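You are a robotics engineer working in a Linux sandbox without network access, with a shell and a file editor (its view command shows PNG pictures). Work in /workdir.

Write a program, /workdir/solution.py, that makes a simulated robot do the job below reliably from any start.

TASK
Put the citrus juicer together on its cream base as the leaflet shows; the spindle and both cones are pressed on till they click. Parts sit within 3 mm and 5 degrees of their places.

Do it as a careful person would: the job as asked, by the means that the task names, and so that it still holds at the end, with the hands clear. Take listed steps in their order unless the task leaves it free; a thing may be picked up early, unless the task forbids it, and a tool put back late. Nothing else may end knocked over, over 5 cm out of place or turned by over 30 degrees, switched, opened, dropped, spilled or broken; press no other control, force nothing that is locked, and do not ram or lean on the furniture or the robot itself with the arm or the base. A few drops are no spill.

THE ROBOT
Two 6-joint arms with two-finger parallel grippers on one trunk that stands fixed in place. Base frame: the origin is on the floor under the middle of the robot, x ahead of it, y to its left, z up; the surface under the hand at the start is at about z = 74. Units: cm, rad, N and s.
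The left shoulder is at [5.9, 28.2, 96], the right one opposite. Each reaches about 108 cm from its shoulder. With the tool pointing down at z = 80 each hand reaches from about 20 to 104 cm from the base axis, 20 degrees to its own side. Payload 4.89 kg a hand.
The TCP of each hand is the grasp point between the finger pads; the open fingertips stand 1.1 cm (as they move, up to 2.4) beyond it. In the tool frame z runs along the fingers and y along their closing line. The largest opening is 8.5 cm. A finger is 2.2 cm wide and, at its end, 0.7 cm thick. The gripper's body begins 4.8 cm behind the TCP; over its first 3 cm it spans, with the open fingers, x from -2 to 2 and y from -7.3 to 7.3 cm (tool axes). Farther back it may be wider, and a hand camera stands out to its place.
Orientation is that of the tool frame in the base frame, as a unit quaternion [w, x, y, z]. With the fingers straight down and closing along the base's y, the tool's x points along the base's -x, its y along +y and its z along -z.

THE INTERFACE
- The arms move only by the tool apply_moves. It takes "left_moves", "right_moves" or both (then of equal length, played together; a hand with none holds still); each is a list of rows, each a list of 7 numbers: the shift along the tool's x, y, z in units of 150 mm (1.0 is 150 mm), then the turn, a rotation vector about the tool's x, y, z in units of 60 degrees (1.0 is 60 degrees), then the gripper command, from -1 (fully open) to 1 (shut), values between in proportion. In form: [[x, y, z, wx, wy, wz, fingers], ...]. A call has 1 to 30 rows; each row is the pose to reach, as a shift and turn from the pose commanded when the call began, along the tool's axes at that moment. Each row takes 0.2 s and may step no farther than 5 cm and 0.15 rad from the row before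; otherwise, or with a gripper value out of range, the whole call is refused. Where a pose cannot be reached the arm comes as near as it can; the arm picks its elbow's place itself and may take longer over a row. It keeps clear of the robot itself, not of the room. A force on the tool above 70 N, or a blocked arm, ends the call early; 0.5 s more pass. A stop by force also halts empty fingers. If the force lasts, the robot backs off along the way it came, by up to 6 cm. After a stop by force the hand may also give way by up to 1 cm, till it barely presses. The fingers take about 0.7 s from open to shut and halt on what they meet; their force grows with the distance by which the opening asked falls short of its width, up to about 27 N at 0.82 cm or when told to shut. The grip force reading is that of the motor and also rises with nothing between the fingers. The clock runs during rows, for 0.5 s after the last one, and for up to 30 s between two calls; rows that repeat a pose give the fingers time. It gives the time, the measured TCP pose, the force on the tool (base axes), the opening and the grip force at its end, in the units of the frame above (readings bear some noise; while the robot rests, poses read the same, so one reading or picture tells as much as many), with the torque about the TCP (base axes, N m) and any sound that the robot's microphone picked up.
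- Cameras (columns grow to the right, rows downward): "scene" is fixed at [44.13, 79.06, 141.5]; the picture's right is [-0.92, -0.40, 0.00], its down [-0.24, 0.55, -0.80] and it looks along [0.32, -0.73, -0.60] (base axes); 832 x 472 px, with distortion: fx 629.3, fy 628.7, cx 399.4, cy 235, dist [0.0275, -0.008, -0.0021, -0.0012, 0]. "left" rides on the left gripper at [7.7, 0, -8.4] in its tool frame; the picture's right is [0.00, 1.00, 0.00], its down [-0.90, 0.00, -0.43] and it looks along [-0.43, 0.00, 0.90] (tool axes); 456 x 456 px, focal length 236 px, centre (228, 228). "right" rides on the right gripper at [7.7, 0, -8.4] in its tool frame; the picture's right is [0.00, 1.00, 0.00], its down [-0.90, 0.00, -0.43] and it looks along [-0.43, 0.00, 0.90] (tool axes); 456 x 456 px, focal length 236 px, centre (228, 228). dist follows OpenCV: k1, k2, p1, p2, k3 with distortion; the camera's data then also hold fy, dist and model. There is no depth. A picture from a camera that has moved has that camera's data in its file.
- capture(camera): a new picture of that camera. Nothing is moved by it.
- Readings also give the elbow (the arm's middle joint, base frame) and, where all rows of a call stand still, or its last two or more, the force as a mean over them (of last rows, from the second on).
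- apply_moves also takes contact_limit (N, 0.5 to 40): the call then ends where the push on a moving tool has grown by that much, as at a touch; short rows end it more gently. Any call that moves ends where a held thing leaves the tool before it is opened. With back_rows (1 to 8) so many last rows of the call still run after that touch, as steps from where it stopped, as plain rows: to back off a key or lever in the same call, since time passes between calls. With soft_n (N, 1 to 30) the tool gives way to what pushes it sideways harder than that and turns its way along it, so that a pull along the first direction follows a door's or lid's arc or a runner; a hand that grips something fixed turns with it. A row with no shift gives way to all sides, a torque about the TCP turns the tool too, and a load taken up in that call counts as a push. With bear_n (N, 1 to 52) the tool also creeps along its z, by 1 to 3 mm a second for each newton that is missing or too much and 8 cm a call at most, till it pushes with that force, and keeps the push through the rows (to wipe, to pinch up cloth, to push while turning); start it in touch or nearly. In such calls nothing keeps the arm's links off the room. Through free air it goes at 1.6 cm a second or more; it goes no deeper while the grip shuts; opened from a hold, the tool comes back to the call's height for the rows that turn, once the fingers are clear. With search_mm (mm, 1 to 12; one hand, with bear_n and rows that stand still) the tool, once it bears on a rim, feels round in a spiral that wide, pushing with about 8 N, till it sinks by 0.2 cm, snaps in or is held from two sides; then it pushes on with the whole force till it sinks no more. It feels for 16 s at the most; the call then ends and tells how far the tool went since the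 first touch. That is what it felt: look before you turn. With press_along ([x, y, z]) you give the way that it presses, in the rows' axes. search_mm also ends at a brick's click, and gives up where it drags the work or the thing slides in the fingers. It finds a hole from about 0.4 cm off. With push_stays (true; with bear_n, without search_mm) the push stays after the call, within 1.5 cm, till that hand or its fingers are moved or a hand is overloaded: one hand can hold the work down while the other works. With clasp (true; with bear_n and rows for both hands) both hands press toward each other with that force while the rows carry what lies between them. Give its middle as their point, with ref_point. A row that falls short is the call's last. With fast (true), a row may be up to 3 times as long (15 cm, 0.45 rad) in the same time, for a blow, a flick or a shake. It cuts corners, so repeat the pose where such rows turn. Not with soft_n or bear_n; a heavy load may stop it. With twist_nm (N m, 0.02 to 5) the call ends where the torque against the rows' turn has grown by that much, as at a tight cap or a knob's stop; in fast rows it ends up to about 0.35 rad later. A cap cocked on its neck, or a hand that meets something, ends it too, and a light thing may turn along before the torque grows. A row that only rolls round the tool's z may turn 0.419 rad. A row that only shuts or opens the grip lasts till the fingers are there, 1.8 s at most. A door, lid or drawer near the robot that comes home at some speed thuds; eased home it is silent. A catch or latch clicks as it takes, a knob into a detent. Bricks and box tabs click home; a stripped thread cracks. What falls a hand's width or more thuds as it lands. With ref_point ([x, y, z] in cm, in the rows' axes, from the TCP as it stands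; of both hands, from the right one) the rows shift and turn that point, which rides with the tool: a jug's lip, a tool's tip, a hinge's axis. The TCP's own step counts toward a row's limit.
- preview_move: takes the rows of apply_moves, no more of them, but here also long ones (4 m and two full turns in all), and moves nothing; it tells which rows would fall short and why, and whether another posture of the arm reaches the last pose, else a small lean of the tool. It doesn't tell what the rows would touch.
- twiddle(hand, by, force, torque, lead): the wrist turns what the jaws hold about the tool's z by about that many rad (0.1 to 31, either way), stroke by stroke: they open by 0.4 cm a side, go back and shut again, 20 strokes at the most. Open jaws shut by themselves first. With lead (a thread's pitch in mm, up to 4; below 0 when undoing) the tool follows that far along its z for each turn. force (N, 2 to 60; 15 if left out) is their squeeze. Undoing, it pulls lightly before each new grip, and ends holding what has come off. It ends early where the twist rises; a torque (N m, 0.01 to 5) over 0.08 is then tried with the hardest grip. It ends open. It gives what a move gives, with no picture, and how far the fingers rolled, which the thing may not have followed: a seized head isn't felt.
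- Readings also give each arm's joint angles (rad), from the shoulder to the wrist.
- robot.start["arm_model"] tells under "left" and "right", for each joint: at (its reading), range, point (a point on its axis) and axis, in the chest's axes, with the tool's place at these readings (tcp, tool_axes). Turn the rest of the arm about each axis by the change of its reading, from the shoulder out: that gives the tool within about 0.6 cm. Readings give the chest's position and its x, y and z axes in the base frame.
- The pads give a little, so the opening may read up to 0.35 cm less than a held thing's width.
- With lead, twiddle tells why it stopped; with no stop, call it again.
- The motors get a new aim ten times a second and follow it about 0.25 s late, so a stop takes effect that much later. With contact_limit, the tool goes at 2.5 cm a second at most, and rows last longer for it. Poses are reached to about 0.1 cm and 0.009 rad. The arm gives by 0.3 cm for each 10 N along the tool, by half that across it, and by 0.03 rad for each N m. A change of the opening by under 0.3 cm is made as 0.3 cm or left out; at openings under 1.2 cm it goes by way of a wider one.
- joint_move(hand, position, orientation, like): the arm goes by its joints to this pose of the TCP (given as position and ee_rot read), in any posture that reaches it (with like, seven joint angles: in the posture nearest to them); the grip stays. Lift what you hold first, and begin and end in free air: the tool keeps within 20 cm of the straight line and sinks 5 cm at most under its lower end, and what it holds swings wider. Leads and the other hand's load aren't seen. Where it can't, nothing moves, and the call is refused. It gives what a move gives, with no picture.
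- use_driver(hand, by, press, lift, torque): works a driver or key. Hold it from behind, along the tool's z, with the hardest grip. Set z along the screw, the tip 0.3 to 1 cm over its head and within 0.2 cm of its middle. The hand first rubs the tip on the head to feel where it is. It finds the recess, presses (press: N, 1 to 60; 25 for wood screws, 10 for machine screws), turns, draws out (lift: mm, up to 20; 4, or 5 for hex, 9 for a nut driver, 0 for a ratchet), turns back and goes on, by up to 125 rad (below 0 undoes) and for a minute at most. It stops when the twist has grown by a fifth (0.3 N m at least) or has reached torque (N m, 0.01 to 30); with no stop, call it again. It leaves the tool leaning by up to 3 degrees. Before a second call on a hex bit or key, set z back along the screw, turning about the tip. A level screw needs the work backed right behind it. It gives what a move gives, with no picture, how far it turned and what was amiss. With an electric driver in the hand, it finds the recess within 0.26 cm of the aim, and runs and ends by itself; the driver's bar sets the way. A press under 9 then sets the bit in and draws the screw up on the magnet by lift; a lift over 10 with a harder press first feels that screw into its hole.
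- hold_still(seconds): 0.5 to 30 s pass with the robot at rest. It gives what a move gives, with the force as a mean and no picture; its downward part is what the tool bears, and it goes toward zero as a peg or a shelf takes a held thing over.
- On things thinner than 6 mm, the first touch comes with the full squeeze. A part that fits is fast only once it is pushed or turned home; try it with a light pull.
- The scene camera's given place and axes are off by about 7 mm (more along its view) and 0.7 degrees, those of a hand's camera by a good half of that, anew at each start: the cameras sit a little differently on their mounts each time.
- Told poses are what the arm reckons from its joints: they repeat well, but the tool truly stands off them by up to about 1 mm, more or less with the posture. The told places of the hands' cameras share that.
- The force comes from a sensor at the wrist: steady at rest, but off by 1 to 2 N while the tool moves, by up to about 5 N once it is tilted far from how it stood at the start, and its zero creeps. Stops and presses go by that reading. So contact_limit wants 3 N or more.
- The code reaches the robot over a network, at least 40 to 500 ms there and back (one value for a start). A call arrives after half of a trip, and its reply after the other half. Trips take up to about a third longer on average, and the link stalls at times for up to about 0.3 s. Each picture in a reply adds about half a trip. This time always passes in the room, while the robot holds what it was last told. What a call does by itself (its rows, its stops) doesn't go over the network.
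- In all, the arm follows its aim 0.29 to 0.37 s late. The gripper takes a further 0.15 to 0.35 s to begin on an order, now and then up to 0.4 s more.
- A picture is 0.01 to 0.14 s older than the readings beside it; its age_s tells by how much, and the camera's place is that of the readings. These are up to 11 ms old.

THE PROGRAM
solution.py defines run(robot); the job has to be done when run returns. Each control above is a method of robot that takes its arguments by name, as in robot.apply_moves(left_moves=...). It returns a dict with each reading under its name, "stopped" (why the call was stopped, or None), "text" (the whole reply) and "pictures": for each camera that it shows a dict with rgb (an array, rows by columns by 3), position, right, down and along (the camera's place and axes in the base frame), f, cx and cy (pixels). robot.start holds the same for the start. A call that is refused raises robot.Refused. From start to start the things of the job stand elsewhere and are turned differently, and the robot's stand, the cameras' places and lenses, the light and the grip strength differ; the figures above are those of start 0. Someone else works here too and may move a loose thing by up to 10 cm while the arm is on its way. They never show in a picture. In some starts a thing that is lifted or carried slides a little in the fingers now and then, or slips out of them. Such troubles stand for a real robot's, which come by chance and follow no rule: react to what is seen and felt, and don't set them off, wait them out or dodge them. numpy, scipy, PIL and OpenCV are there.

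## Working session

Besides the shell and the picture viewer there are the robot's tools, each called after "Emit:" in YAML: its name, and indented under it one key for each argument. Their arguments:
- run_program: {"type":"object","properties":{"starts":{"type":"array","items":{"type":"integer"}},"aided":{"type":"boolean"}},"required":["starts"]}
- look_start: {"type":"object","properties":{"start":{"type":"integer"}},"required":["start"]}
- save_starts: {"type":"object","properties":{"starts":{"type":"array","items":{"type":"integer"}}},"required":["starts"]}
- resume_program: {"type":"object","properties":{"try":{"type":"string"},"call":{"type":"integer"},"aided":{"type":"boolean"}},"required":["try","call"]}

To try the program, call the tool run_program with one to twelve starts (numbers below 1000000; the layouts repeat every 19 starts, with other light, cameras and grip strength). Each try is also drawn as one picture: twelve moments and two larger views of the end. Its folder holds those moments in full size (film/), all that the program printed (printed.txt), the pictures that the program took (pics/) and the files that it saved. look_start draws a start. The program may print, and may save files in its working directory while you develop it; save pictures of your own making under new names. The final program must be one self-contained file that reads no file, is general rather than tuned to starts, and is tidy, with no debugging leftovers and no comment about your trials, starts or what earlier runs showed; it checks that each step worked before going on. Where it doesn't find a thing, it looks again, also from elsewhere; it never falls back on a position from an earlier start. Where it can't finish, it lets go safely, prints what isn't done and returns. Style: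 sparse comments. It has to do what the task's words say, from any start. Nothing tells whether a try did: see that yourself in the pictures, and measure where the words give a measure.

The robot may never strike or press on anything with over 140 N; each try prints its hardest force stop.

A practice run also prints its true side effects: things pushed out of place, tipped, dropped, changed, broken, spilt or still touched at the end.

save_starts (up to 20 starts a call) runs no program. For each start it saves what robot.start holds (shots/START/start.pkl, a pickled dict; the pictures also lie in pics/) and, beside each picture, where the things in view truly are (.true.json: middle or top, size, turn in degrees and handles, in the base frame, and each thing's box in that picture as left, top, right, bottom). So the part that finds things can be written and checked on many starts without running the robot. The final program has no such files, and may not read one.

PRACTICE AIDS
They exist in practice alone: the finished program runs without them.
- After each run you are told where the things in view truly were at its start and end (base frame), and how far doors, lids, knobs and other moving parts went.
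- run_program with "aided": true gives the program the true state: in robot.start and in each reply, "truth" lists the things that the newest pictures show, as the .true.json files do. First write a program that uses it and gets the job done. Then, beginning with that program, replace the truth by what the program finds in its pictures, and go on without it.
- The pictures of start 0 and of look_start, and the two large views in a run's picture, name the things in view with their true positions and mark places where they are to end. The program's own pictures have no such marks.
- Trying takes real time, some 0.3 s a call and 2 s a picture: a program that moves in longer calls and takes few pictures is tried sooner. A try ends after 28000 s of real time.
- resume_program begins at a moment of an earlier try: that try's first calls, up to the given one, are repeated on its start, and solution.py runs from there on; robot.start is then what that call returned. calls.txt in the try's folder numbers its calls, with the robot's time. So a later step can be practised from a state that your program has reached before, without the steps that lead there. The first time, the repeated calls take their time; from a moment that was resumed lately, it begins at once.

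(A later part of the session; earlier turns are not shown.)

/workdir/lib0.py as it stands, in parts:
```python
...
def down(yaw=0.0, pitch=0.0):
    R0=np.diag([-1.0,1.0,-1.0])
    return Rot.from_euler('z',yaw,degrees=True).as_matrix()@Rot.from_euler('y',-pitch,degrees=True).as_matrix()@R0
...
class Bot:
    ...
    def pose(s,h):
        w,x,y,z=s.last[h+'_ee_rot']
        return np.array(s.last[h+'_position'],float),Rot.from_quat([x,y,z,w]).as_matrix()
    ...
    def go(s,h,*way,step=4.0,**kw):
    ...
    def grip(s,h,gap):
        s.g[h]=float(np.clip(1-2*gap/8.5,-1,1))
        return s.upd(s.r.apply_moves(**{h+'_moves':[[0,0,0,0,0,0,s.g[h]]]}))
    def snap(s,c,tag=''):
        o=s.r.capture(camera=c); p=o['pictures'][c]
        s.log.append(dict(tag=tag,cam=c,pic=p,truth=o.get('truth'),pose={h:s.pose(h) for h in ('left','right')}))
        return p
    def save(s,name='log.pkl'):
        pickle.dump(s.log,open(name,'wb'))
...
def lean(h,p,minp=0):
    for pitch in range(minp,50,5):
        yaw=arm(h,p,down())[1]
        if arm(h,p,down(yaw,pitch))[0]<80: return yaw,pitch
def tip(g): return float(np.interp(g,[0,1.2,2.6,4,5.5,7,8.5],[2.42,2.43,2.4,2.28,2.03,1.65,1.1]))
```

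Emit:
run_program:
  starts: [0,1]
  aided: true

```text
start 0: the program ran to its end; ended at 183 s after 106 calls; force stops 0; side effects: none; picture: runs/006_start0/film.png
truly, at the start (base frame, cm): juicer base middle [76.0, 5.0, 78.6], turned -90.0 degrees; juice jug middle [87.1, 27.2, 77.2], turned -86.0 degrees; fine sieve middle [67.4, 24.4, 75.2], turned -112.0 degrees; pulp basket middle [78.0, -12.5, 75.7], turned -69.0 degrees; pulp paddle middle [66.9, -31.0, 75.6], turned 151.0 degrees; dome lid middle [88.5, -30.8, 79.0], turned -174.0 degrees; drive spindle middle [72.1, 40.1, 80.0], turned -83.0 degrees; small cone middle [50.1, -17.5, 75.8], turned 115.0 degrees; large cone middle [89.9, 3.3, 76.8], turned 24.0 degrees; spindle block middle [72.1, 40.1, 75.7], turned -83.0 degrees
truly, at the end (base frame, cm): juicer base middle [76.0, 5.0, 78.6], turned -90.0 degrees; juice jug middle [87.0, 27.2, 77.2], turned -85.0 degrees; fine sieve middle [67.4, 24.5, 75.2], turned -119.0 degrees; pulp basket middle [78.0, -12.5, 75.7], turned -69.0 degrees; pulp paddle middle [66.9, -31.0, 75.6], turned 151.0 degrees; dome lid middle [88.5, -30.8, 79.0], turned -174.0 degrees; drive spindle middle [72.1, 40.0, 80.0], turned -88.0 degrees; small cone middle [50.1, -17.4, 75.8], turned 107.0 degrees; large cone middle [89.9, 3.3, 76.8], turned 24.0 degrees; juicer leaflet middle [110.7, 12.2, 87.3], turned -102.0 degrees
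drive spindle [72.1  40.1  85.73] 10.177626672963864 0
None [72.12 40.14 85.68]
gap 1.21 27.2 [0.6, -0.2, 0.4]
weight [0.3, -0.3, 0.7] [0.0, 0.3, -0.3] [-0.03, 0.0, 0.01]
[ 0.018   0.033  -0.0361]
[-0.022  -0.117   0.0339]
STOP stopped in row 1 (left hand): the force on the tool changed by as much as was asked; the commanded pose now lies on the row's line, as far along as the tool got
juice jug [86.94653576 29.39464091 77.36571429] 0.6692619962007604 0
None [86.9  29.36 77.29]
gap 3.08 26.7 [0.1, 0.3, 0.5]
weight [0.3, 0.3, 0.1] [0.0, 0.0, -0.8] [0.0, -0.01, 0.01]
[-0.022   0.023  -0.0461]
[-0.042  -0.017  -0.0061]
STOP stopped in row 1 (left hand): the force on the tool changed by as much as was asked; the commanded pose now lies on the row's line, as far along as the tool got
fine sieve [67.4 24.4 77.1] -3.746846872037459 0
None [67.36 24.44 77.11]
gap 2.79 26.6 [0.1, 0.7, 1.5]
weight [0.3, 0.0, 0.7] [0.4, 0.1, -0.4] [-0.02, 0.05, 0.01]
[-0.112  -0.077   0.0639]
[-0.032   0.043   0.0239]
small cone [ 50.1        -17.5         76.71333333] -42.91299385337231 0
None [ 50.09 -17.47  76.72]
gap 4.36 26.5 [0.0, 0.2, 1.0]
weight [-0.1, -0.1, 1.0] [0.0, 0.1, -0.2] [0.02, -0.02, 0.02]
[ 0.158  -0.057   0.0939]
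[ 0.008  -0.037  -0.0161]
large cone [89.69925     3.35881436 76.57737807] -16.329169145971925 10
None [89.67  3.38 76.5 ]
gap 5.76 27.4 [-0.2, 0.5, -0.1]
weight [0.0, 0.8, 0.3] [-0.3, -0.1, -0.3] [0.03, -0.08, 0.01]
[-0.112  -0.087   0.0339]
[ 0.028  -0.047  -0.0461]
STOP stopped in row 1 (left hand): the force on the tool changed by as much as was asked; the commanded pose now lies on the row's line, as far along as the tool got

start 1: the program ran to its end; ended at 105 s after 64 calls; force stops 0; side effects: none; picture: runs/006_start1/film.png
truly, at the start (base frame, cm): juicer base middle [76.2, 11.5, 78.6], turned -89.0 degrees; juice jug middle [91.3, 42.2, 77.2], turned 82.0 degrees; fine sieve middle [73.9, 30.1, 75.2], turned -90.0 degrees; pulp basket middle [59.5, -6.1, 75.7], turned -99.0 degrees; pulp paddle middle [72.6, -34.6, 75.6], turned 16.0 degrees; dome lid middle [91.2, -11.5, 79.0], turned 27.0 degrees; drive spindle middle [59.4, 36.8, 80.0], turned -58.0 degrees; small cone middle [85.7, 25.7, 75.8], turned -22.0 degrees; large cone middle [93.2, 8.6, 76.8], turned -85.0 degrees; spindle block middle [59.4, 36.8, 75.7], turned -58.0 degrees
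truly, at the end (base frame, cm): juicer base middle [76.2, 11.5, 78.6], turned -89.0 degrees; juice jug middle [91.3, 42.2, 77.2], turned 82.0 degrees; fine sieve middle [73.9, 30.1, 75.2], turned -90.0 degrees; pulp basket middle [59.6, -6.1, 75.7], turned -99.0 degrees; pulp paddle middle [72.5, -34.6, 75.6], turned 16.0 degrees; dome lid middle [91.1, -11.4, 79.0], turned 28.0 degrees; drive spindle middle [59.4, 36.8, 80.0], turned -58.0 degrees; small cone middle [85.7, 25.7, 75.8], turned -22.0 degrees; large cone middle [93.2, 8.6, 76.8], turned -85.0 degrees; spindle block middle [59.4, 36.8, 75.7], turned -58.0 degrees
pulp basket [59.5        -6.1        77.04857143] 21.722203084405116 0
None [59.52 -6.11 77.06]
gap 3.48 40.9 [-0.4, -0.2, 0.5]
weight [-0.5, 0.1, 0.4] [-0.1, -0.6, -0.5] [0.1, -0.01, -0.02]
[0.0862 0.0338 0.0451]
[ 0.0062 -0.0262 -0.0449]
dome lid [ 90.92661618 -11.55356139  85.170926  ] 11.084986898228227 10
None [ 90.9  -11.55  85.16]
gap 2.47 40.9 [0.5, 0.5, 0.3]
weight [-0.7, 0.2, 1.6] [0.1, 0.5, -1.1] [-0.07, 0.01, -0.04]
[0.0662 0.0038 0.0651]
[0.0262 0.0338 0.0351]
STOP stopped in row 1 (right hand): the force on the tool changed by as much as was asked; the commanded pose now lies on the row's line, as far along as the tool got
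pulp paddle [ 71.54261213 -34.90320109  77.90428571] 16.0 0
STOP stopped in row 2 (right hand): the force on the tool changed by as much as was asked; the commanded pose now lies on the row's line, as far along as the tool got
stopped in row 2 (right hand): the force on the tool changed by as much as was asked; the commanded pose now lies on the row's line, as far along as the tool got [ 71.52 -34.86  78.62]
gap 2.33 40.8 [-0.7, 0.6, 4.5]
weight [-0.4, 0.1, 5.3] [-0.3, -0.1, -0.5] [0.02, -0.03, -0.03]
[0.0762 0.0938 0.1451]
[-0.0138  0.0038 -0.0649]
```

```bash
cd /workdir; cat > tmp/prof.py <<'E'
import sys,pickle,cv2,numpy as np
ims={'side':[],'under':[]}
for f,h in(('runs/006_start0/log.pkl','left'),('runs/006_start1/log.pkl','right')):
  for e in pickle.load(open(f,'rb')):
    if e['cam']!='scene': continue
    im=e['pic']['rgb'][...,::-1][40:472,220:580]
    im=cv2.resize(im,None,fx=1.3,fy=1.3,interpolation=cv2.INTER_CUBIC); cv2.putText(im,e['tag'],(4,14),0,0.5,(0,255,255),1)
    ims[e['tag'].split()[-1]].append(im)
for k,v in ims.items(): cv2.imwrite(f'tmp/{k}.png',np.vstack([np.hstack(v[:4]),np.hstack(v[4:])]))
E
python3 tmp/prof.py
```

```text
(no output)
```

View /workdir/tmp/side.png

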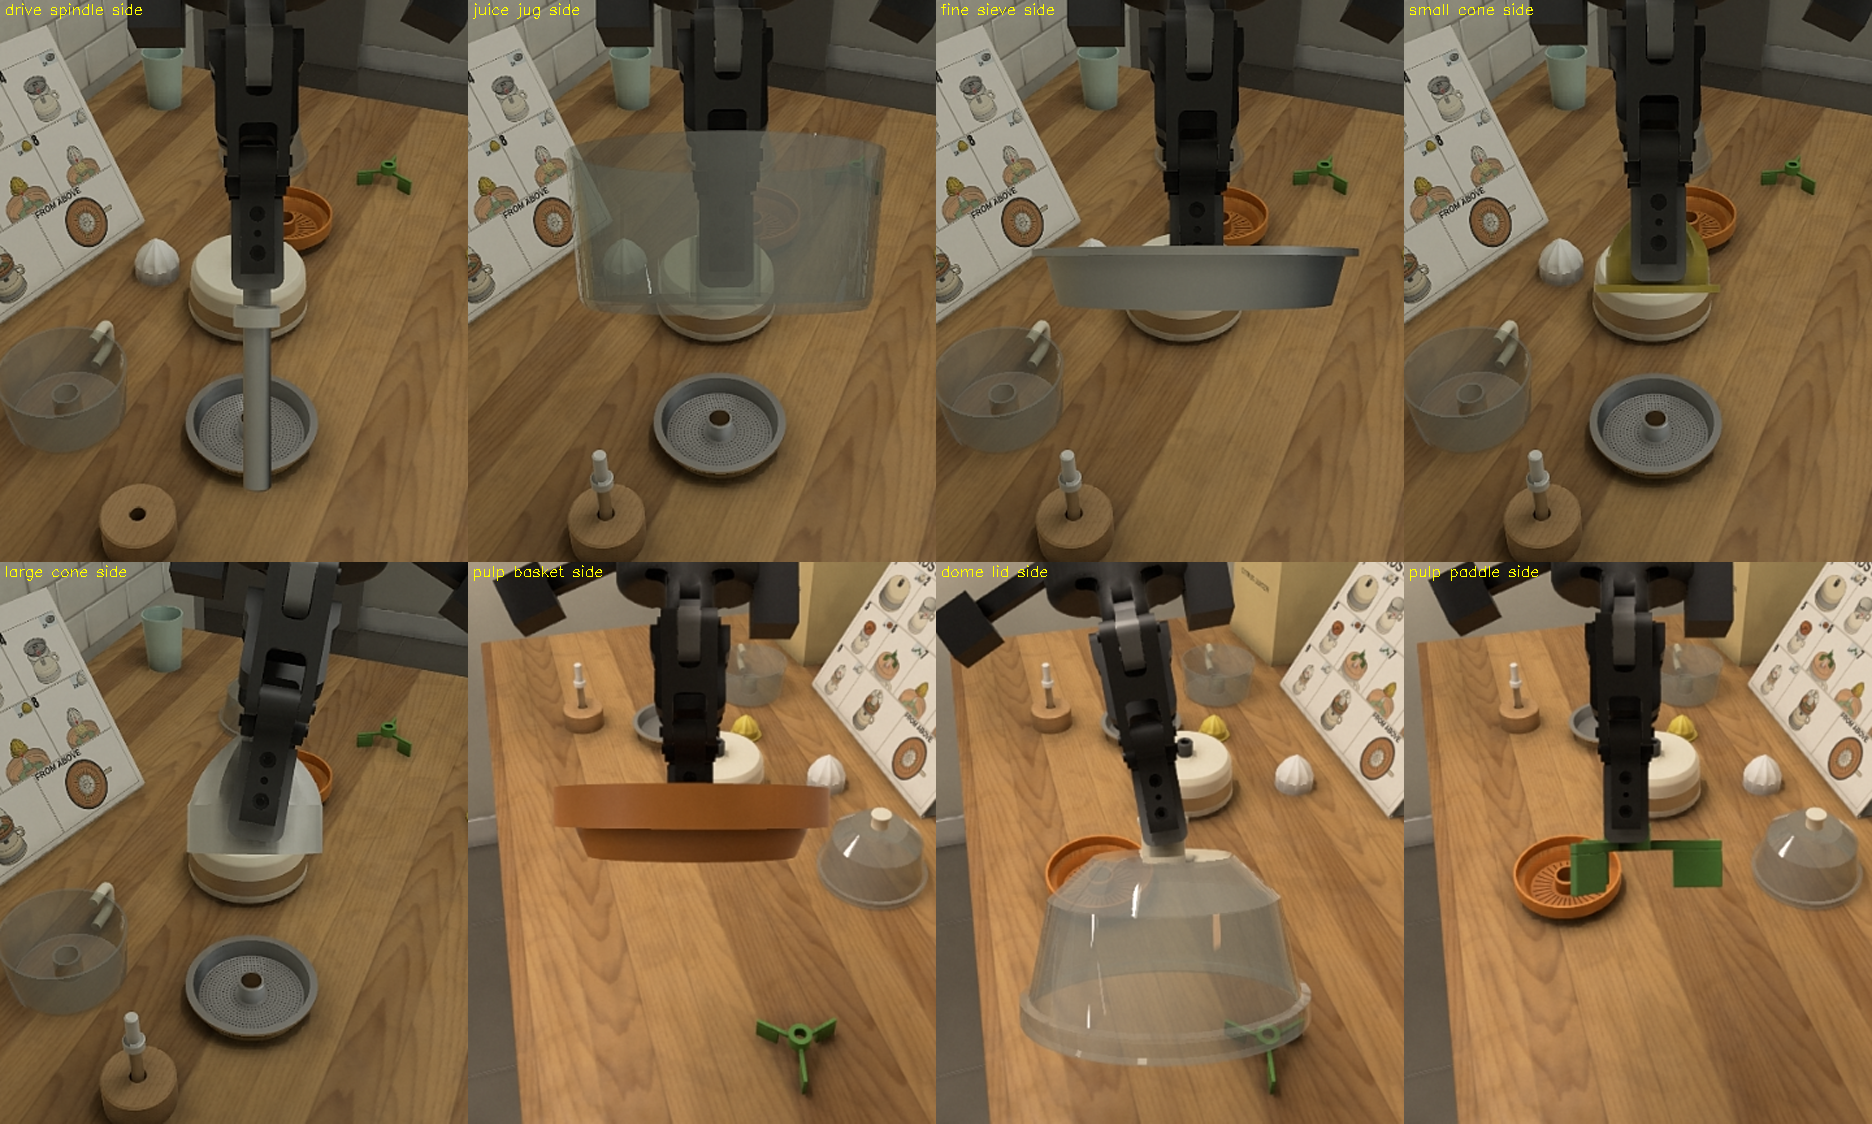

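View /workdir/tmp/under.png

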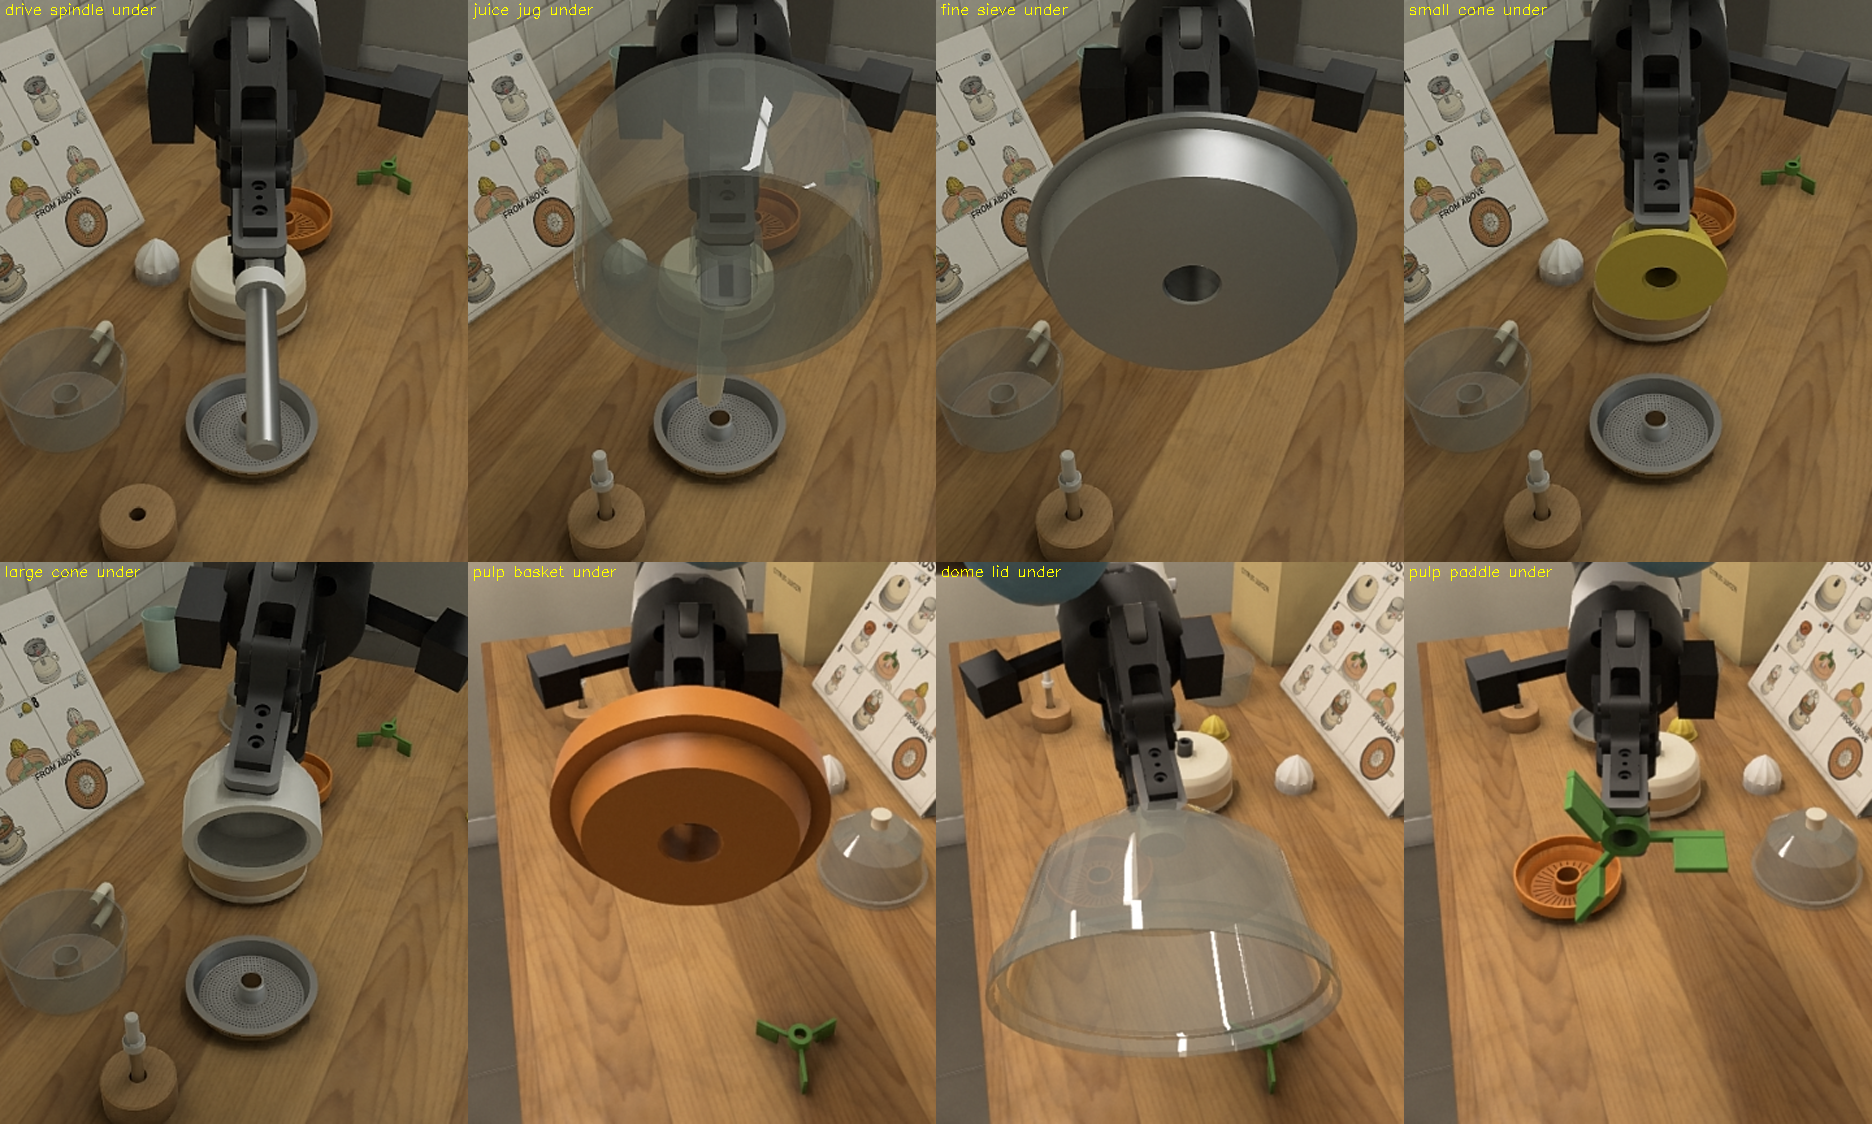

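```bash
cd /workdir; cat > exp.py <<'E'
G={'juice jug':(1.0,3.0),'drive spindle':(8.3,1.2),'fine sieve':(0.7,2.6),'pulp basket':(0.7,3.2),'pulp paddle':(2.35,2.4),
   'small cone':(0.5,4.4),'large cone':(0.4,5.6),'dome lid':(8.6,2.4)}
TOP={'juice jug':83.2,'drive spindle':87.6,'fine sieve':92.5,'pulp basket':92.5,'pulp paddle':91.0,'small cone':92.5,'large cone':94,'dome lid':96}
def run(robot):
    b=Bot(robot)
    T={t['name']:t for t in robot.start['truth']}
    B=np.array(T['juicer base']['centre'])
    def tr(n,o):
        for t in o['truth']:
            if t['name']==n: return t
    def extra(o): return [l for l in o['text'].split('\n') if not l.startswith(('left_','right_','chest','left j','right j'))]
    park={'left':([48,45,108],down()),'right':([48,-45,108],down())}
    b.go('right',park['right'])
    last='left'
    for n in ['juice jug','drive spindle','fine sieve','pulp basket','pulp paddle','small cone','large cone','dome lid']:
        zt,w=G[n]; cc=np.array(T[n]['centre']); foot=T[n]['foot_top_z'][0]; zt+=foot
        h='left' if cc[1]>0 else 'right'
        if h!=last: b.go(last,park[last]); last=h
        a=np.radians(T[n]['yaw'])
        if n=='juice jug': cc[:2]-=2.2*np.array([np.cos(a),np.sin(a)])
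        if n=='pulp paddle': cc[:2]-=1.1*np.array([np.cos(a),np.sin(a)])
        p=np.array([cc[0],cc[1],zt+tip(w)])
        yaw,pitch=lean(h,np.array([p[0],p[1],98]))
        yaw2,pitch2=lean(h,np.array([B[0],B[1],TOP[n]+1+p[2]-foot]))
        pitch=max(pitch,pitch2)
        R=down(yaw,pitch); R2=down(yaw2,pitch)
        p=np.array([cc[0],cc[1],zt+1.1*np.sin(np.radians(pitch))+0.8])-R[:,2]*(tip(w)-0.8)
        print('=====',n,p,yaw,pitch)
        b.grip(h,min(8.5,w+1.6))
        zc=max(b.pose(h)[0][2],100)
        b.go(h,([p[0],p[1],99],R))
        b.go(h,(p+[0,0,4],R)); b.snap(h,n+' pre')
        o=b.go(h,(p,R),contact_limit=5)
        o=b.grip(h,0); print('gap',o[h+'_finger_gap'],o[h+'_gripper_force'],o[h+'_ft_force'])
        p,R=b.pose(h)
        rel=R.T@(np.array([cc[0],cc[1],foot])-p)
        q=np.array([B[0],B[1],TOP[n]+1])-R2@rel
        b.go(h,([p[0],p[1],q[2]],R),(q,R2)); b.go(h,(q,R2)); b.snap(h,n+' held'); b.snap('scene',n+' held')
        print(tr(n,b.r.capture(camera='scene')))
        o=b.go(h,(q-[0,0,12],R2),contact_limit=4,step=1.0)
        print('touch foot',b.pose(h)[0]+R2@rel,o[h+'_ft_force'],extra(o),tr(n,o))
        b.snap(h,n+' touch')
        if n in('drive spindle','small cone','large cone'):
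            for k in range(14):
                p,R=b.pose(h)
                o=b.go(h,(p-[0,0,0.15],R)); print('  ',(b.pose(h)[0]+R2@rel).round(2),o[h+'_ft_force'],o[h+'_finger_gap'],extra(o),(tr(n,o) or {}).get('foot_top_z'))
                if abs(o[h+'_ft_force'][2])>35: break
        o=b.grip(h,min(8.5,w+1.2)); print(extra(o))
        p,R=b.pose(h)
        b.go(h,(p+[0,0,5],R)); b.snap(h,n+' after')
        print('after',tr(n,b.r.capture(camera='scene')))
        b.go(h,([p[0],p[1],max(101,p[2]+5)],R))
    b.go(last,park[last])
    b.save()
E
cat lib0.py exp.py > solution.py
```

```text
(no output)
```

Emit:
run_program:
  starts: [15]
  aided: true

```text
start 15: the program ran to its end; ended at 239 s after 191 calls; force stops 0; side effects: none; picture: runs/007_start15/film.png
truly, at the start (base frame, cm): juicer base middle [69.9, -4.7, 78.6], turned -84.0 degrees; juice jug middle [87.0, 21.8, 77.2], turned 81.0 degrees; fine sieve middle [70.5, 12.5, 75.2], turned -90.0 degrees; pulp basket middle [73.6, -23.7, 75.7], turned -64.0 degrees; pulp paddle middle [50.2, -33.1, 75.6], turned 51.0 degrees; dome lid middle [86.6, -45.2, 79.0], turned 92.0 degrees; drive spindle middle [65.1, 24.7, 80.0], turned -89.0 degrees; small cone middle [87.4, -8.1, 75.8], turned 109.0 degrees; large cone middle [53.0, 9.0, 76.8], turned 173.0 degrees; spindle block middle [65.1, 24.7, 75.7], turned -89.0 degrees
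truly, at the end (base frame, cm): juicer base middle [69.9, -4.7, 78.6], turned -84.0 degrees; juice jug middle [71.0, -2.8, 84.2], turned 61.0 degrees; fine sieve middle [69.9, -4.7, 86.7], turned -103.0 degrees; pulp basket middle [69.9, -4.6, 88.0], turned -49.0 degrees; pulp paddle middle [70.2, -3.6, 88.7], turned 77.0 degrees; dome lid middle [69.8, -4.5, 93.9], turned 124.0 degrees; large cone middle [69.9, -4.7, 93.4], turned 167.0 degrees; spindle block middle [65.1, 24.7, 75.7], turned -89.0 degrees
ng as the tool got
touch foot [69.93354768 -4.6672822  90.78001593] [-0.6, 0.7, 1.2] ['t: 190.4', "stopped in row 6 (left hand): the force on the tool changed by as much as was asked; the commanded pose now lies on the row's line, as far along as the tool got"] {'name': 'large cone', 'centre': [70.0, -4.7, 93.5], 'size': [5.6, 5.6, 5.6], 'yaw': 167.0, 'tilt': 0, 'foot_top_z': [90.8, 96.3]}
   [69.93 -4.67 90.77] [-0.6, 0.1, 2.3] 5.81 ['t: 191.5'] [90.8, 96.3]
   [69.93 -4.67 90.77] [-0.9, 0.7, 6.4] 5.81 ['t: 192.5'] [90.7, 96.3]
   [69.94 -4.67 90.76] [-1.0, 1.0, 8.3] 5.81 ['t: 193.5'] [90.7, 96.3]
   [69.94 -4.67 90.76] [-1.8, 1.1, 11.5] 5.81 ['t: 194.4'] [90.7, 96.3]
   [69.95 -4.67 90.75] [-2.3, 1.4, 13.6] 5.81 ['t: 195.4'] [90.7, 96.3]
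   [69.96 -4.67 90.74] [-2.8, 1.5, 17.3] 5.81 ['t: 196.4'] [90.7, 96.3]
   [69.89 -4.64 90.64] [-1.4, 3.1, 17.0] 5.81 ['t: 197.3', 'heard: snap'] [90.6, 96.2]
   [69.93 -4.67 90.55] [-3.9, 4.6, 19.9] 5.81 ['t: 198.3'] [90.6, 96.2]
   [69.93 -4.67 90.5 ] [-3.3, 2.5, 19.8] 5.81 ['t: 199.3'] [90.6, 96.2]
   [69.94 -4.67 90.39] [-1.0, 2.6, 20.6] 5.81 ['t: 200.2'] [90.6, 96.2]
   [69.98 -4.68 90.18] [-2.3, 2.6, 21.2] 5.81 ['t: 201.2'] [90.6, 96.2]
   [69.97 -4.68 90.13] [-1.5, 3.0, 21.8] 5.81 ['t: 202.2'] [90.6, 96.2]
   [69.97 -4.7  89.99] [-1.6, 2.8, 22.4] 5.81 ['t: 203.2'] [90.6, 96.2]
   [70.   -4.72 89.83] [-1.5, 3.2, 22.2] 5.81 ['t: 204.1'] [90.6, 96.2]
['t: 206.3']
after {'name': 'large cone', 'centre': [69.9, -4.7, 93.4], 'size': [5.6, 5.6, 5.6], 'yaw': 167.0, 'tilt': 0, 'foot_top_z': [90.6, 96.2]}
===== dome lid [ 86.6        -45.2         85.00428571] -11.944073870777416 0
gap 2.48 30.7 [0.2, 0.2, 0.6]
{'name': 'dome lid', 'centre': [69.9, -4.7, 102.0], 'size': [14.5, 14.5, 10.0], 'yaw': 124.0, 'tilt': 0, 'foot_top_z': [97.0, 107.0]}
STOP stopped in row 9 (right hand): the force on the tool changed by as much as was asked; the commanded pose now lies on the row's line, as far along as the tool got
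touch foot [69.84199013 -4.72742566 89.66984949] [0.7, -0.4, -1.3] ['t: 231.3', "stopped in row 9 (right hand): the force on the tool changed by as much as was asked; the commanded pose now lies on the row's line, as far along as the tool got"] {'name': 'dome lid', 'centre': [69.9, -4.7, 94.7], 'size': [14.5, 14.5, 10.0], 'yaw': 124.0, 'tilt': 0, 'foot_top_z': [89.6, 99.8]}
['t: 232.8']
after {'name': 'dome lid', 'centre': [69.8, -4.5, 93.9], 'size': [14.5, 14.5, 10.0], 'yaw': 124.0, 'tilt': 0, 'foot_top_z': [88.9, 98.9]}
```

```bash
cd /workdir; cut -c1-330 runs/007_start15/printed.txt | sed "s/the force on the tool changed by as much as was asked; the commanded pose now lies on the row's line, as far along as the tool got/X/; s/'size': [^]]*\],//" | grep -v ^STOP | head -85
```

```text
===== juice jug [86.65584418 19.62708565 77.36571429] -6.187011263682782 0
gap 3.08 31.0 [-0.5, 0.2, 0.0]
{'name': 'juice jug', 'centre': [70.9, -2.8, 87.5],  'yaw': 61.0, 'tilt': 0, 'foot_top_z': [84.2, 90.7]}
touch foot [69.87528436 -4.71147132 80.97999188] [0.2, -0.3, 0.0] ['t: 19.4', "stopped in row 5 (left hand): X"] {'name': 'juice jug', 'centre': [70.9, -2.8, 84.3],  'yaw': 61
['t: 20.9']
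after {'name': 'juice jug', 'centre': [70.9, -2.8, 84.2],  'yaw': 61.0, 'tilt': 0, 'foot_top_z': [81.0, 87.5]}
===== drive spindle [65.1  24.7  85.33] -3.604714411655479 0
gap 1.19 30.2 [-0.3, -0.1, 0.2]
{'name': 'drive spindle', 'centre': [69.9, -4.7, 94.1],  'yaw': -111.0, 'tilt': 0, 'foot_top_z': [88.6, 99.5]}
touch foot [69.88615257 -4.67932578 81.14      ] [0.3, -0.1, 1.0] ['t: 43.3', "stopped in row 10 (left hand): X"] {'name': 'drive spindle', 'centre': [69.9, -4.7, 86.6],  'yaw'
   [69.89 -4.68 81.14] [-0.2, 0.0, 2.5] 1.19 ['t: 44.4'] [81.1, 92.0]
   [69.89 -4.69 81.13] [-0.6, 0.7, 6.1] 1.19 ['t: 45.3'] [81.1, 92.0]
   [69.9  -4.69 81.13] [-0.9, 0.8, 7.7] 1.19 ['t: 46.3'] [81.1, 92.0]
   [69.92 -4.7  81.12] [-1.0, 0.7, 11.6] 1.19 ['t: 47.3'] [81.1, 92.0]
   [69.94 -4.72 81.11] [-0.7, 0.3, 13.5] 1.19 ['t: 48.2'] [81.1, 92.0]
   [69.91 -4.7  81.03] [-2.8, 2.6, 15.1] 1.19 ['t: 49.2', 'heard: snap'] [81.0, 91.9]
   [69.91 -4.7  81.03] [-3.1, 1.9, 17.4] 1.19 ['t: 50.2'] [81.0, 91.9]
   [69.92 -4.71 80.99] [-4.0, 2.6, 20.3] 1.19 ['t: 51.2'] [81.0, 91.9]
   [69.96 -4.71 80.83] [-3.6, 2.6, 19.6] 1.19 ['t: 52.1'] [81.0, 91.9]
   [69.95 -4.71 80.75] [-0.8, 0.9, 20.9] 1.19 ['t: 53.1'] [81.0, 91.9]
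   [69.95 -4.71 80.69] [-0.5, 0.6, 21.2] 1.19 ['t: 54.1'] [81.0, 91.9]
   [69.95 -4.71 80.68] [-0.9, 0.6, 23.9] 1.19 ['t: 55.0'] [81.0, 91.9]
   [69.95 -4.71 80.67] [-1.4, 1.4, 28.0] 1.19 ['t: 56.0'] [81.0, 91.9]
   [69.95 -4.71 80.66] [-2.5, 1.6, 29.8] 1.19 ['t: 57.0'] [81.0, 91.9]
['t: 59.2']
after {'name': 'drive spindle', 'centre': [69.9, -4.7, 86.5],  'yaw': -110.0, 'tilt': 0, 'foot_top_z': [81.0, 91.9]}
===== fine sieve [70.5 12.5 77.1] -13.563941754924741 0
gap 2.8 30.6 [-0.3, 0.3, 0.1]
{'name': 'fine sieve', 'centre': [69.9, -4.7, 94.8],  'yaw': -103.0, 'tilt': 0, 'foot_top_z': [93.5, 96.0]}
touch foot [69.88975346 -4.63220683 85.49      ] [-0.6, 0.5, 0.9] ['t: 80.0', "stopped in row 10 (left hand): X"] {'name': 'fine sieve', 'centre': [69.9, -4.7, 86.7],  'yaw': 
['t: 81.4']
after {'name': 'fine sieve', 'centre': [69.9, -4.7, 86.7],  'yaw': -103.0, 'tilt': 0, 'foot_top_z': [85.5, 88.0]}
===== pulp basket [ 73.6        -23.7         77.04857143] 3.9915650069566717 0
gap 3.57 30.9 [0.9, 0.3, 0.8]
{'name': 'pulp basket', 'centre': [69.9, -4.7, 95.2],  'yaw': -49.0, 'tilt': 0, 'foot_top_z': [93.4, 96.9]}
touch foot [69.89162619 -4.64604867 86.3003294 ] [0.6, -0.2, 0.7] ['t: 110.1', "stopped in row 9 (right hand): X"] {'name': 'pulp basket', 'centre': [69.9, -4.6, 88.0],  'yaw'
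['t: 111.6']
after {'name': 'pulp basket', 'centre': [69.9, -4.6, 88.0],  'yaw': -49.0, 'tilt': 0, 'foot_top_z': [86.3, 89.7]}
===== pulp paddle [ 49.50774757 -33.95486056  78.75428571] -7.356819534167673 0
gap 2.31 30.8 [1.0, 0.5, 2.5]
{'name': 'pulp paddle', 'centre': [70.2, -3.7, 93.7],  'yaw': 79.0, 'tilt': 0, 'foot_top_z': [92.0, 95.4]}
touch foot [69.943651   -4.69035741 89.86039115] [0.0, 0.8, -0.9] ['t: 130.9', "stopped in row 4 (right hand): X"] {'name': 'pulp paddle', 'centre': [70.3, -3.7, 91.5],  'yaw': 
['t: 132.4']
after {'name': 'pulp paddle', 'centre': [70.2, -3.6, 88.7],  'yaw': 79.0, 'tilt': 0, 'foot_top_z': [87.0, 90.3]}
===== small cone [87.28036035 -8.12932056 76.80382649] 13.770296846257844 5
gap 4.3 30.5 [1.0, 0.4, -0.3]
{'name': 'small cone', 'centre': [70.0, -4.8, 95.3],  'yaw': 115.0, 'tilt': 0, 'foot_top_z': [93.5, 97.2]}
touch foot [69.926925   -4.63202546 90.42997731] [0.6, 0.7, 1.2] ['t: 150.7', "stopped in row 5 (right hand): X"] {'name': 'small cone', 'centre': [69.9, -4.7, 92.3],  'yaw': 11
   [69.93 -4.63 90.42] [0.2, 0.4, 3.4] 4.3 ['t: 151.8'] [90.4, 94.1]
   [69.94 -4.62 90.42] [0.0, 0.4, 5.9] 4.3 ['t: 152.8'] [90.4, 94.1]
   [69.94 -4.62 90.42] [-0.4, 0.1, 7.4] 4.3 ['t: 153.7'] [90.4, 94.1]
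   [69.95 -4.6  90.41] [-0.7, 0.0, 11.3] 4.3 ['t: 154.7'] [90.4, 94.1]
   [69.93 -4.63 90.41] [-0.1, 1.9, 13.1] 4.3 ['t: 155.7'] [90.4, 94.1]
   [69.96 -4.6  90.38] [-1.5, -0.1, 16.6] 4.3 ['t: 156.6'] [90.4, 94.1]
   [69.95 -4.63 90.33] [-0.8, 1.6, 17.2] 4.3 ['t: 157.6'] [90.4, 94.1]
   [69.94 -4.62 90.23] [-0.6, 0.0, 18.2] 4.27 ['t: 158.6'] [90.4, 94.1]
   [69.9  -4.62 90.14] [-3.2, 1.8, 20.0] 4.27 ['t: 159.5', 'heard: snap'] [90.3, 94.0]
   [69.91 -4.62 90.13] [-5.2, 0.8, 22.6] 4.27 ['t: 160.5'] [90.3, 94.0]
   [69.92 -4.62 90.13] [-5.3, 0.7, 24.3] 4.27 ['t: 161.5'] [90.3, 94.0]
   [69.92 -4.61 90.1 ] [-6.1, 0.2, 27.7] 4.27 ['t: 162.4'] [90.3, 94.0]
   [69.93 -4.61 90.09] [-6.3, -0.1, 29.7] 4.27 ['t: 163.4'] [90.3, 94.0]
   [69.92 -4.59 90.05] [-7.3, -0.3, 33.5] 4.27 ['t: 164.4'] [90.3, 94.0]
['t: 166.6']
after {'name': 'small cone', 'centre': [69.9, -4.7, 92.2],  'yaw': 111.0, 'tilt': 0, 'foot_top_z': [90.3, 94.0]}
===== large cone [53.          9.         76.40466667] -21.426318449063157 0
gap 5.81 30.8 [-0.4, -0.2, 0.3]
{'name': 'large cone', 'centre': [70.0, -4.8, 97.8],  'yaw': 167.0, 'tilt': 0, 'foot_top_z': [95.0, 100.6]}
touch foot [69.93354768 -4.6672822  90.78001593] [-0.6, 0.7, 1.2] ['t: 190.4', "stopped in row 6 (left hand): X"] {'name': 'large cone', 'centre': [70.0, -4.7, 93.5],  'yaw': 16
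   [69.93 -4.67 90.77] [-0.6, 0.1, 2.3] 5.81 ['t: 191.5'] [90.8, 96.3]
   [69.93 -4.67 90.77] [-0.9, 0.7, 6.4] 5.81 ['t: 192.5'] [90.7, 96.3]
   [69.94 -4.67 90.76] [-1.0, 1.0, 8.3] 5.81 ['t: 193.5'] [90.7, 96.3]
   [69.94 -4.67 90.76] [-1.8, 1.1, 11.5] 5.81 ['t: 194.4'] [90.7, 96.3]
   [69.95 -4.67 90.75] [-2.3, 1.4, 13.6] 5.81 ['t: 195.4'] [90.7, 96.3]
   [69.96 -4.67 90.74] [-2.8, 1.5, 17.3] 5.81 ['t: 196.4'] [90.7, 96.3]
   [69.89 -4.64 90.64] [-1.4, 3.1, 17.0] 5.81 ['t: 197.3', 'heard: snap'] [90.6, 96.2]
   [69.93 -4.67 90.55] [-3.9, 4.6, 19.9] 5.81 ['t: 198.3'] [90.6, 96.2]
   [69.93 -4.67 90.5 ] [-3.3, 2.5, 19.8] 5.81 ['t: 199.3'] [90.6, 96.2]
   [69.94 -4.67 90.39] [-1.0, 2.6, 20.6] 5.81 ['t: 200.2'] [90.6, 96.2]
   [69.98 -4.68 90.18] [-2.3, 2.6, 21.2] 5.81 ['t: 201.2'] [90.6, 96.2]
   [69.97 -4.68 90.13] [-1.5, 3.0, 21.8] 5.81 ['t: 202.2'] [90.6, 96.2]
   [69.97 -4.7  89.99] [-1.6, 2.8, 22.4] 5.81 ['t: 203.2'] [90.6, 96.2]
   [70.   -4.72 89.83] [-1.5, 3.2, 22.2] 5.81 ['t: 204.1'] [90.6, 96.2]
['t: 206.3']
after {'name': 'large cone', 'centre': [69.9, -4.7, 93.4],  'yaw': 167.0, 'tilt': 0, 'foot_top_z': [90.6, 96.2]}
===== dome lid [ 86.6        -45.2         85.00428571] -11.944073870777416 0
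```

View /workdir/runs/007_start15/film.png

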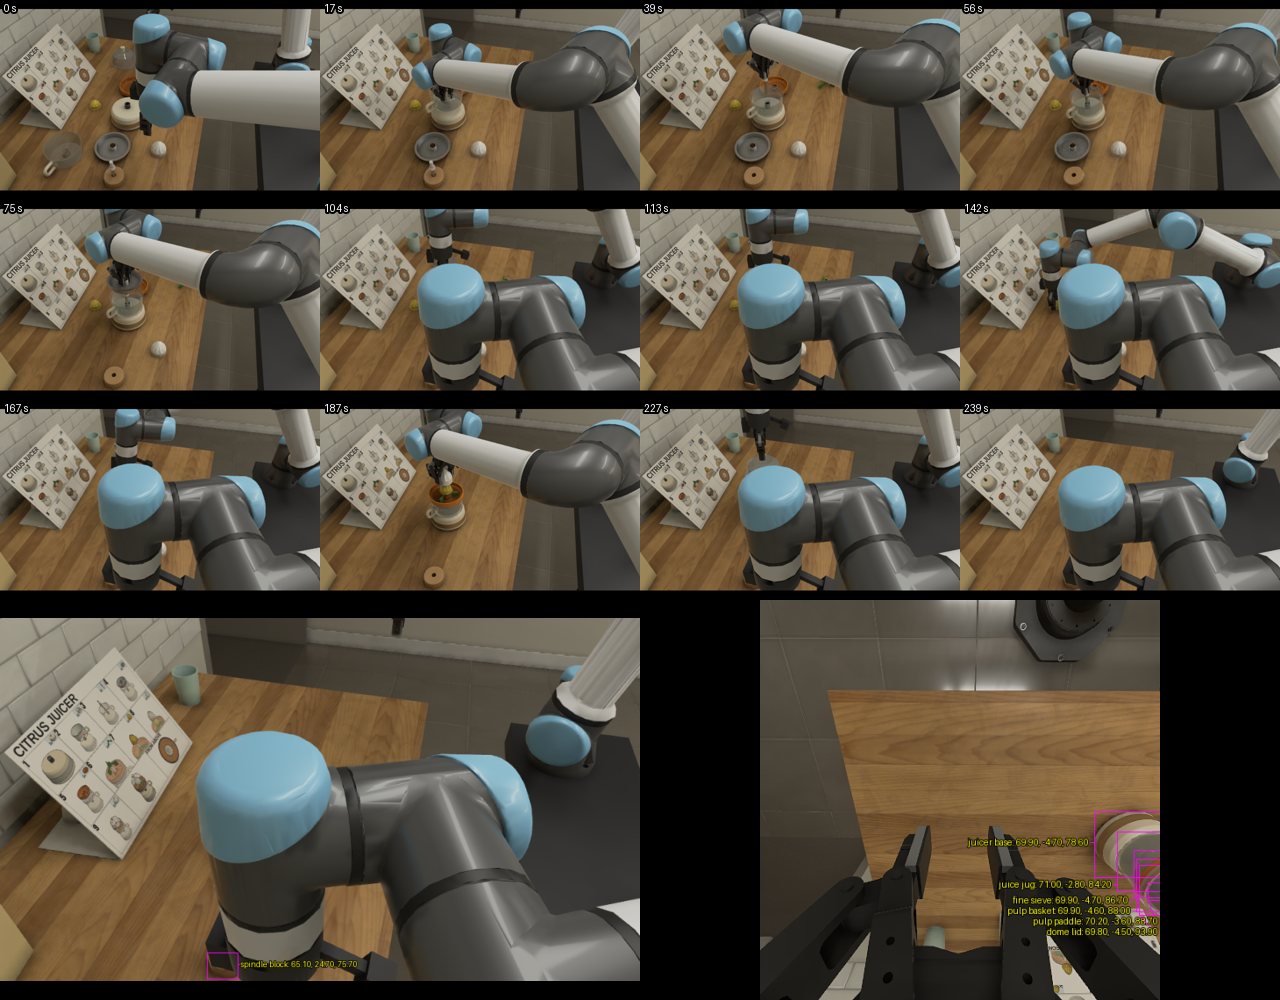

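```bash
cd /workdir; cat > tmp/show.py <<'E'
import sys,pickle,cv2,numpy as np,re
L=pickle.load(open(sys.argv[1],'rb')); pat=sys.argv[2]; nc=int(sys.argv[3]); sc=float(sys.argv[4]) if len(sys.argv)>4 else 1
ims=[]
for e in L:
    if e['cam']=='scene' or not re.search(pat,e['tag']): continue
    im=e['pic']['rgb'][::-1,::-1,::-1].copy(); im=cv2.resize(im,None,fx=sc,fy=sc,interpolation=cv2.INTER_AREA if sc<1 else cv2.INTER_CUBIC); cv2.putText(im,e['tag'],(4,14),0,0.5,(0,255,255),1); ims.append(im)
while len(ims)%nc: ims.append(ims[0]*0)
cv2.imwrite('tmp/m.png',np.vstack([np.hstack(ims[i:i+nc]) for i in range(0,len(ims),nc)]))
E
python3 tmp/show.py runs/007_start15/log.pkl 'pre|held|after' 6 0.72
```

```text
(no output)
```

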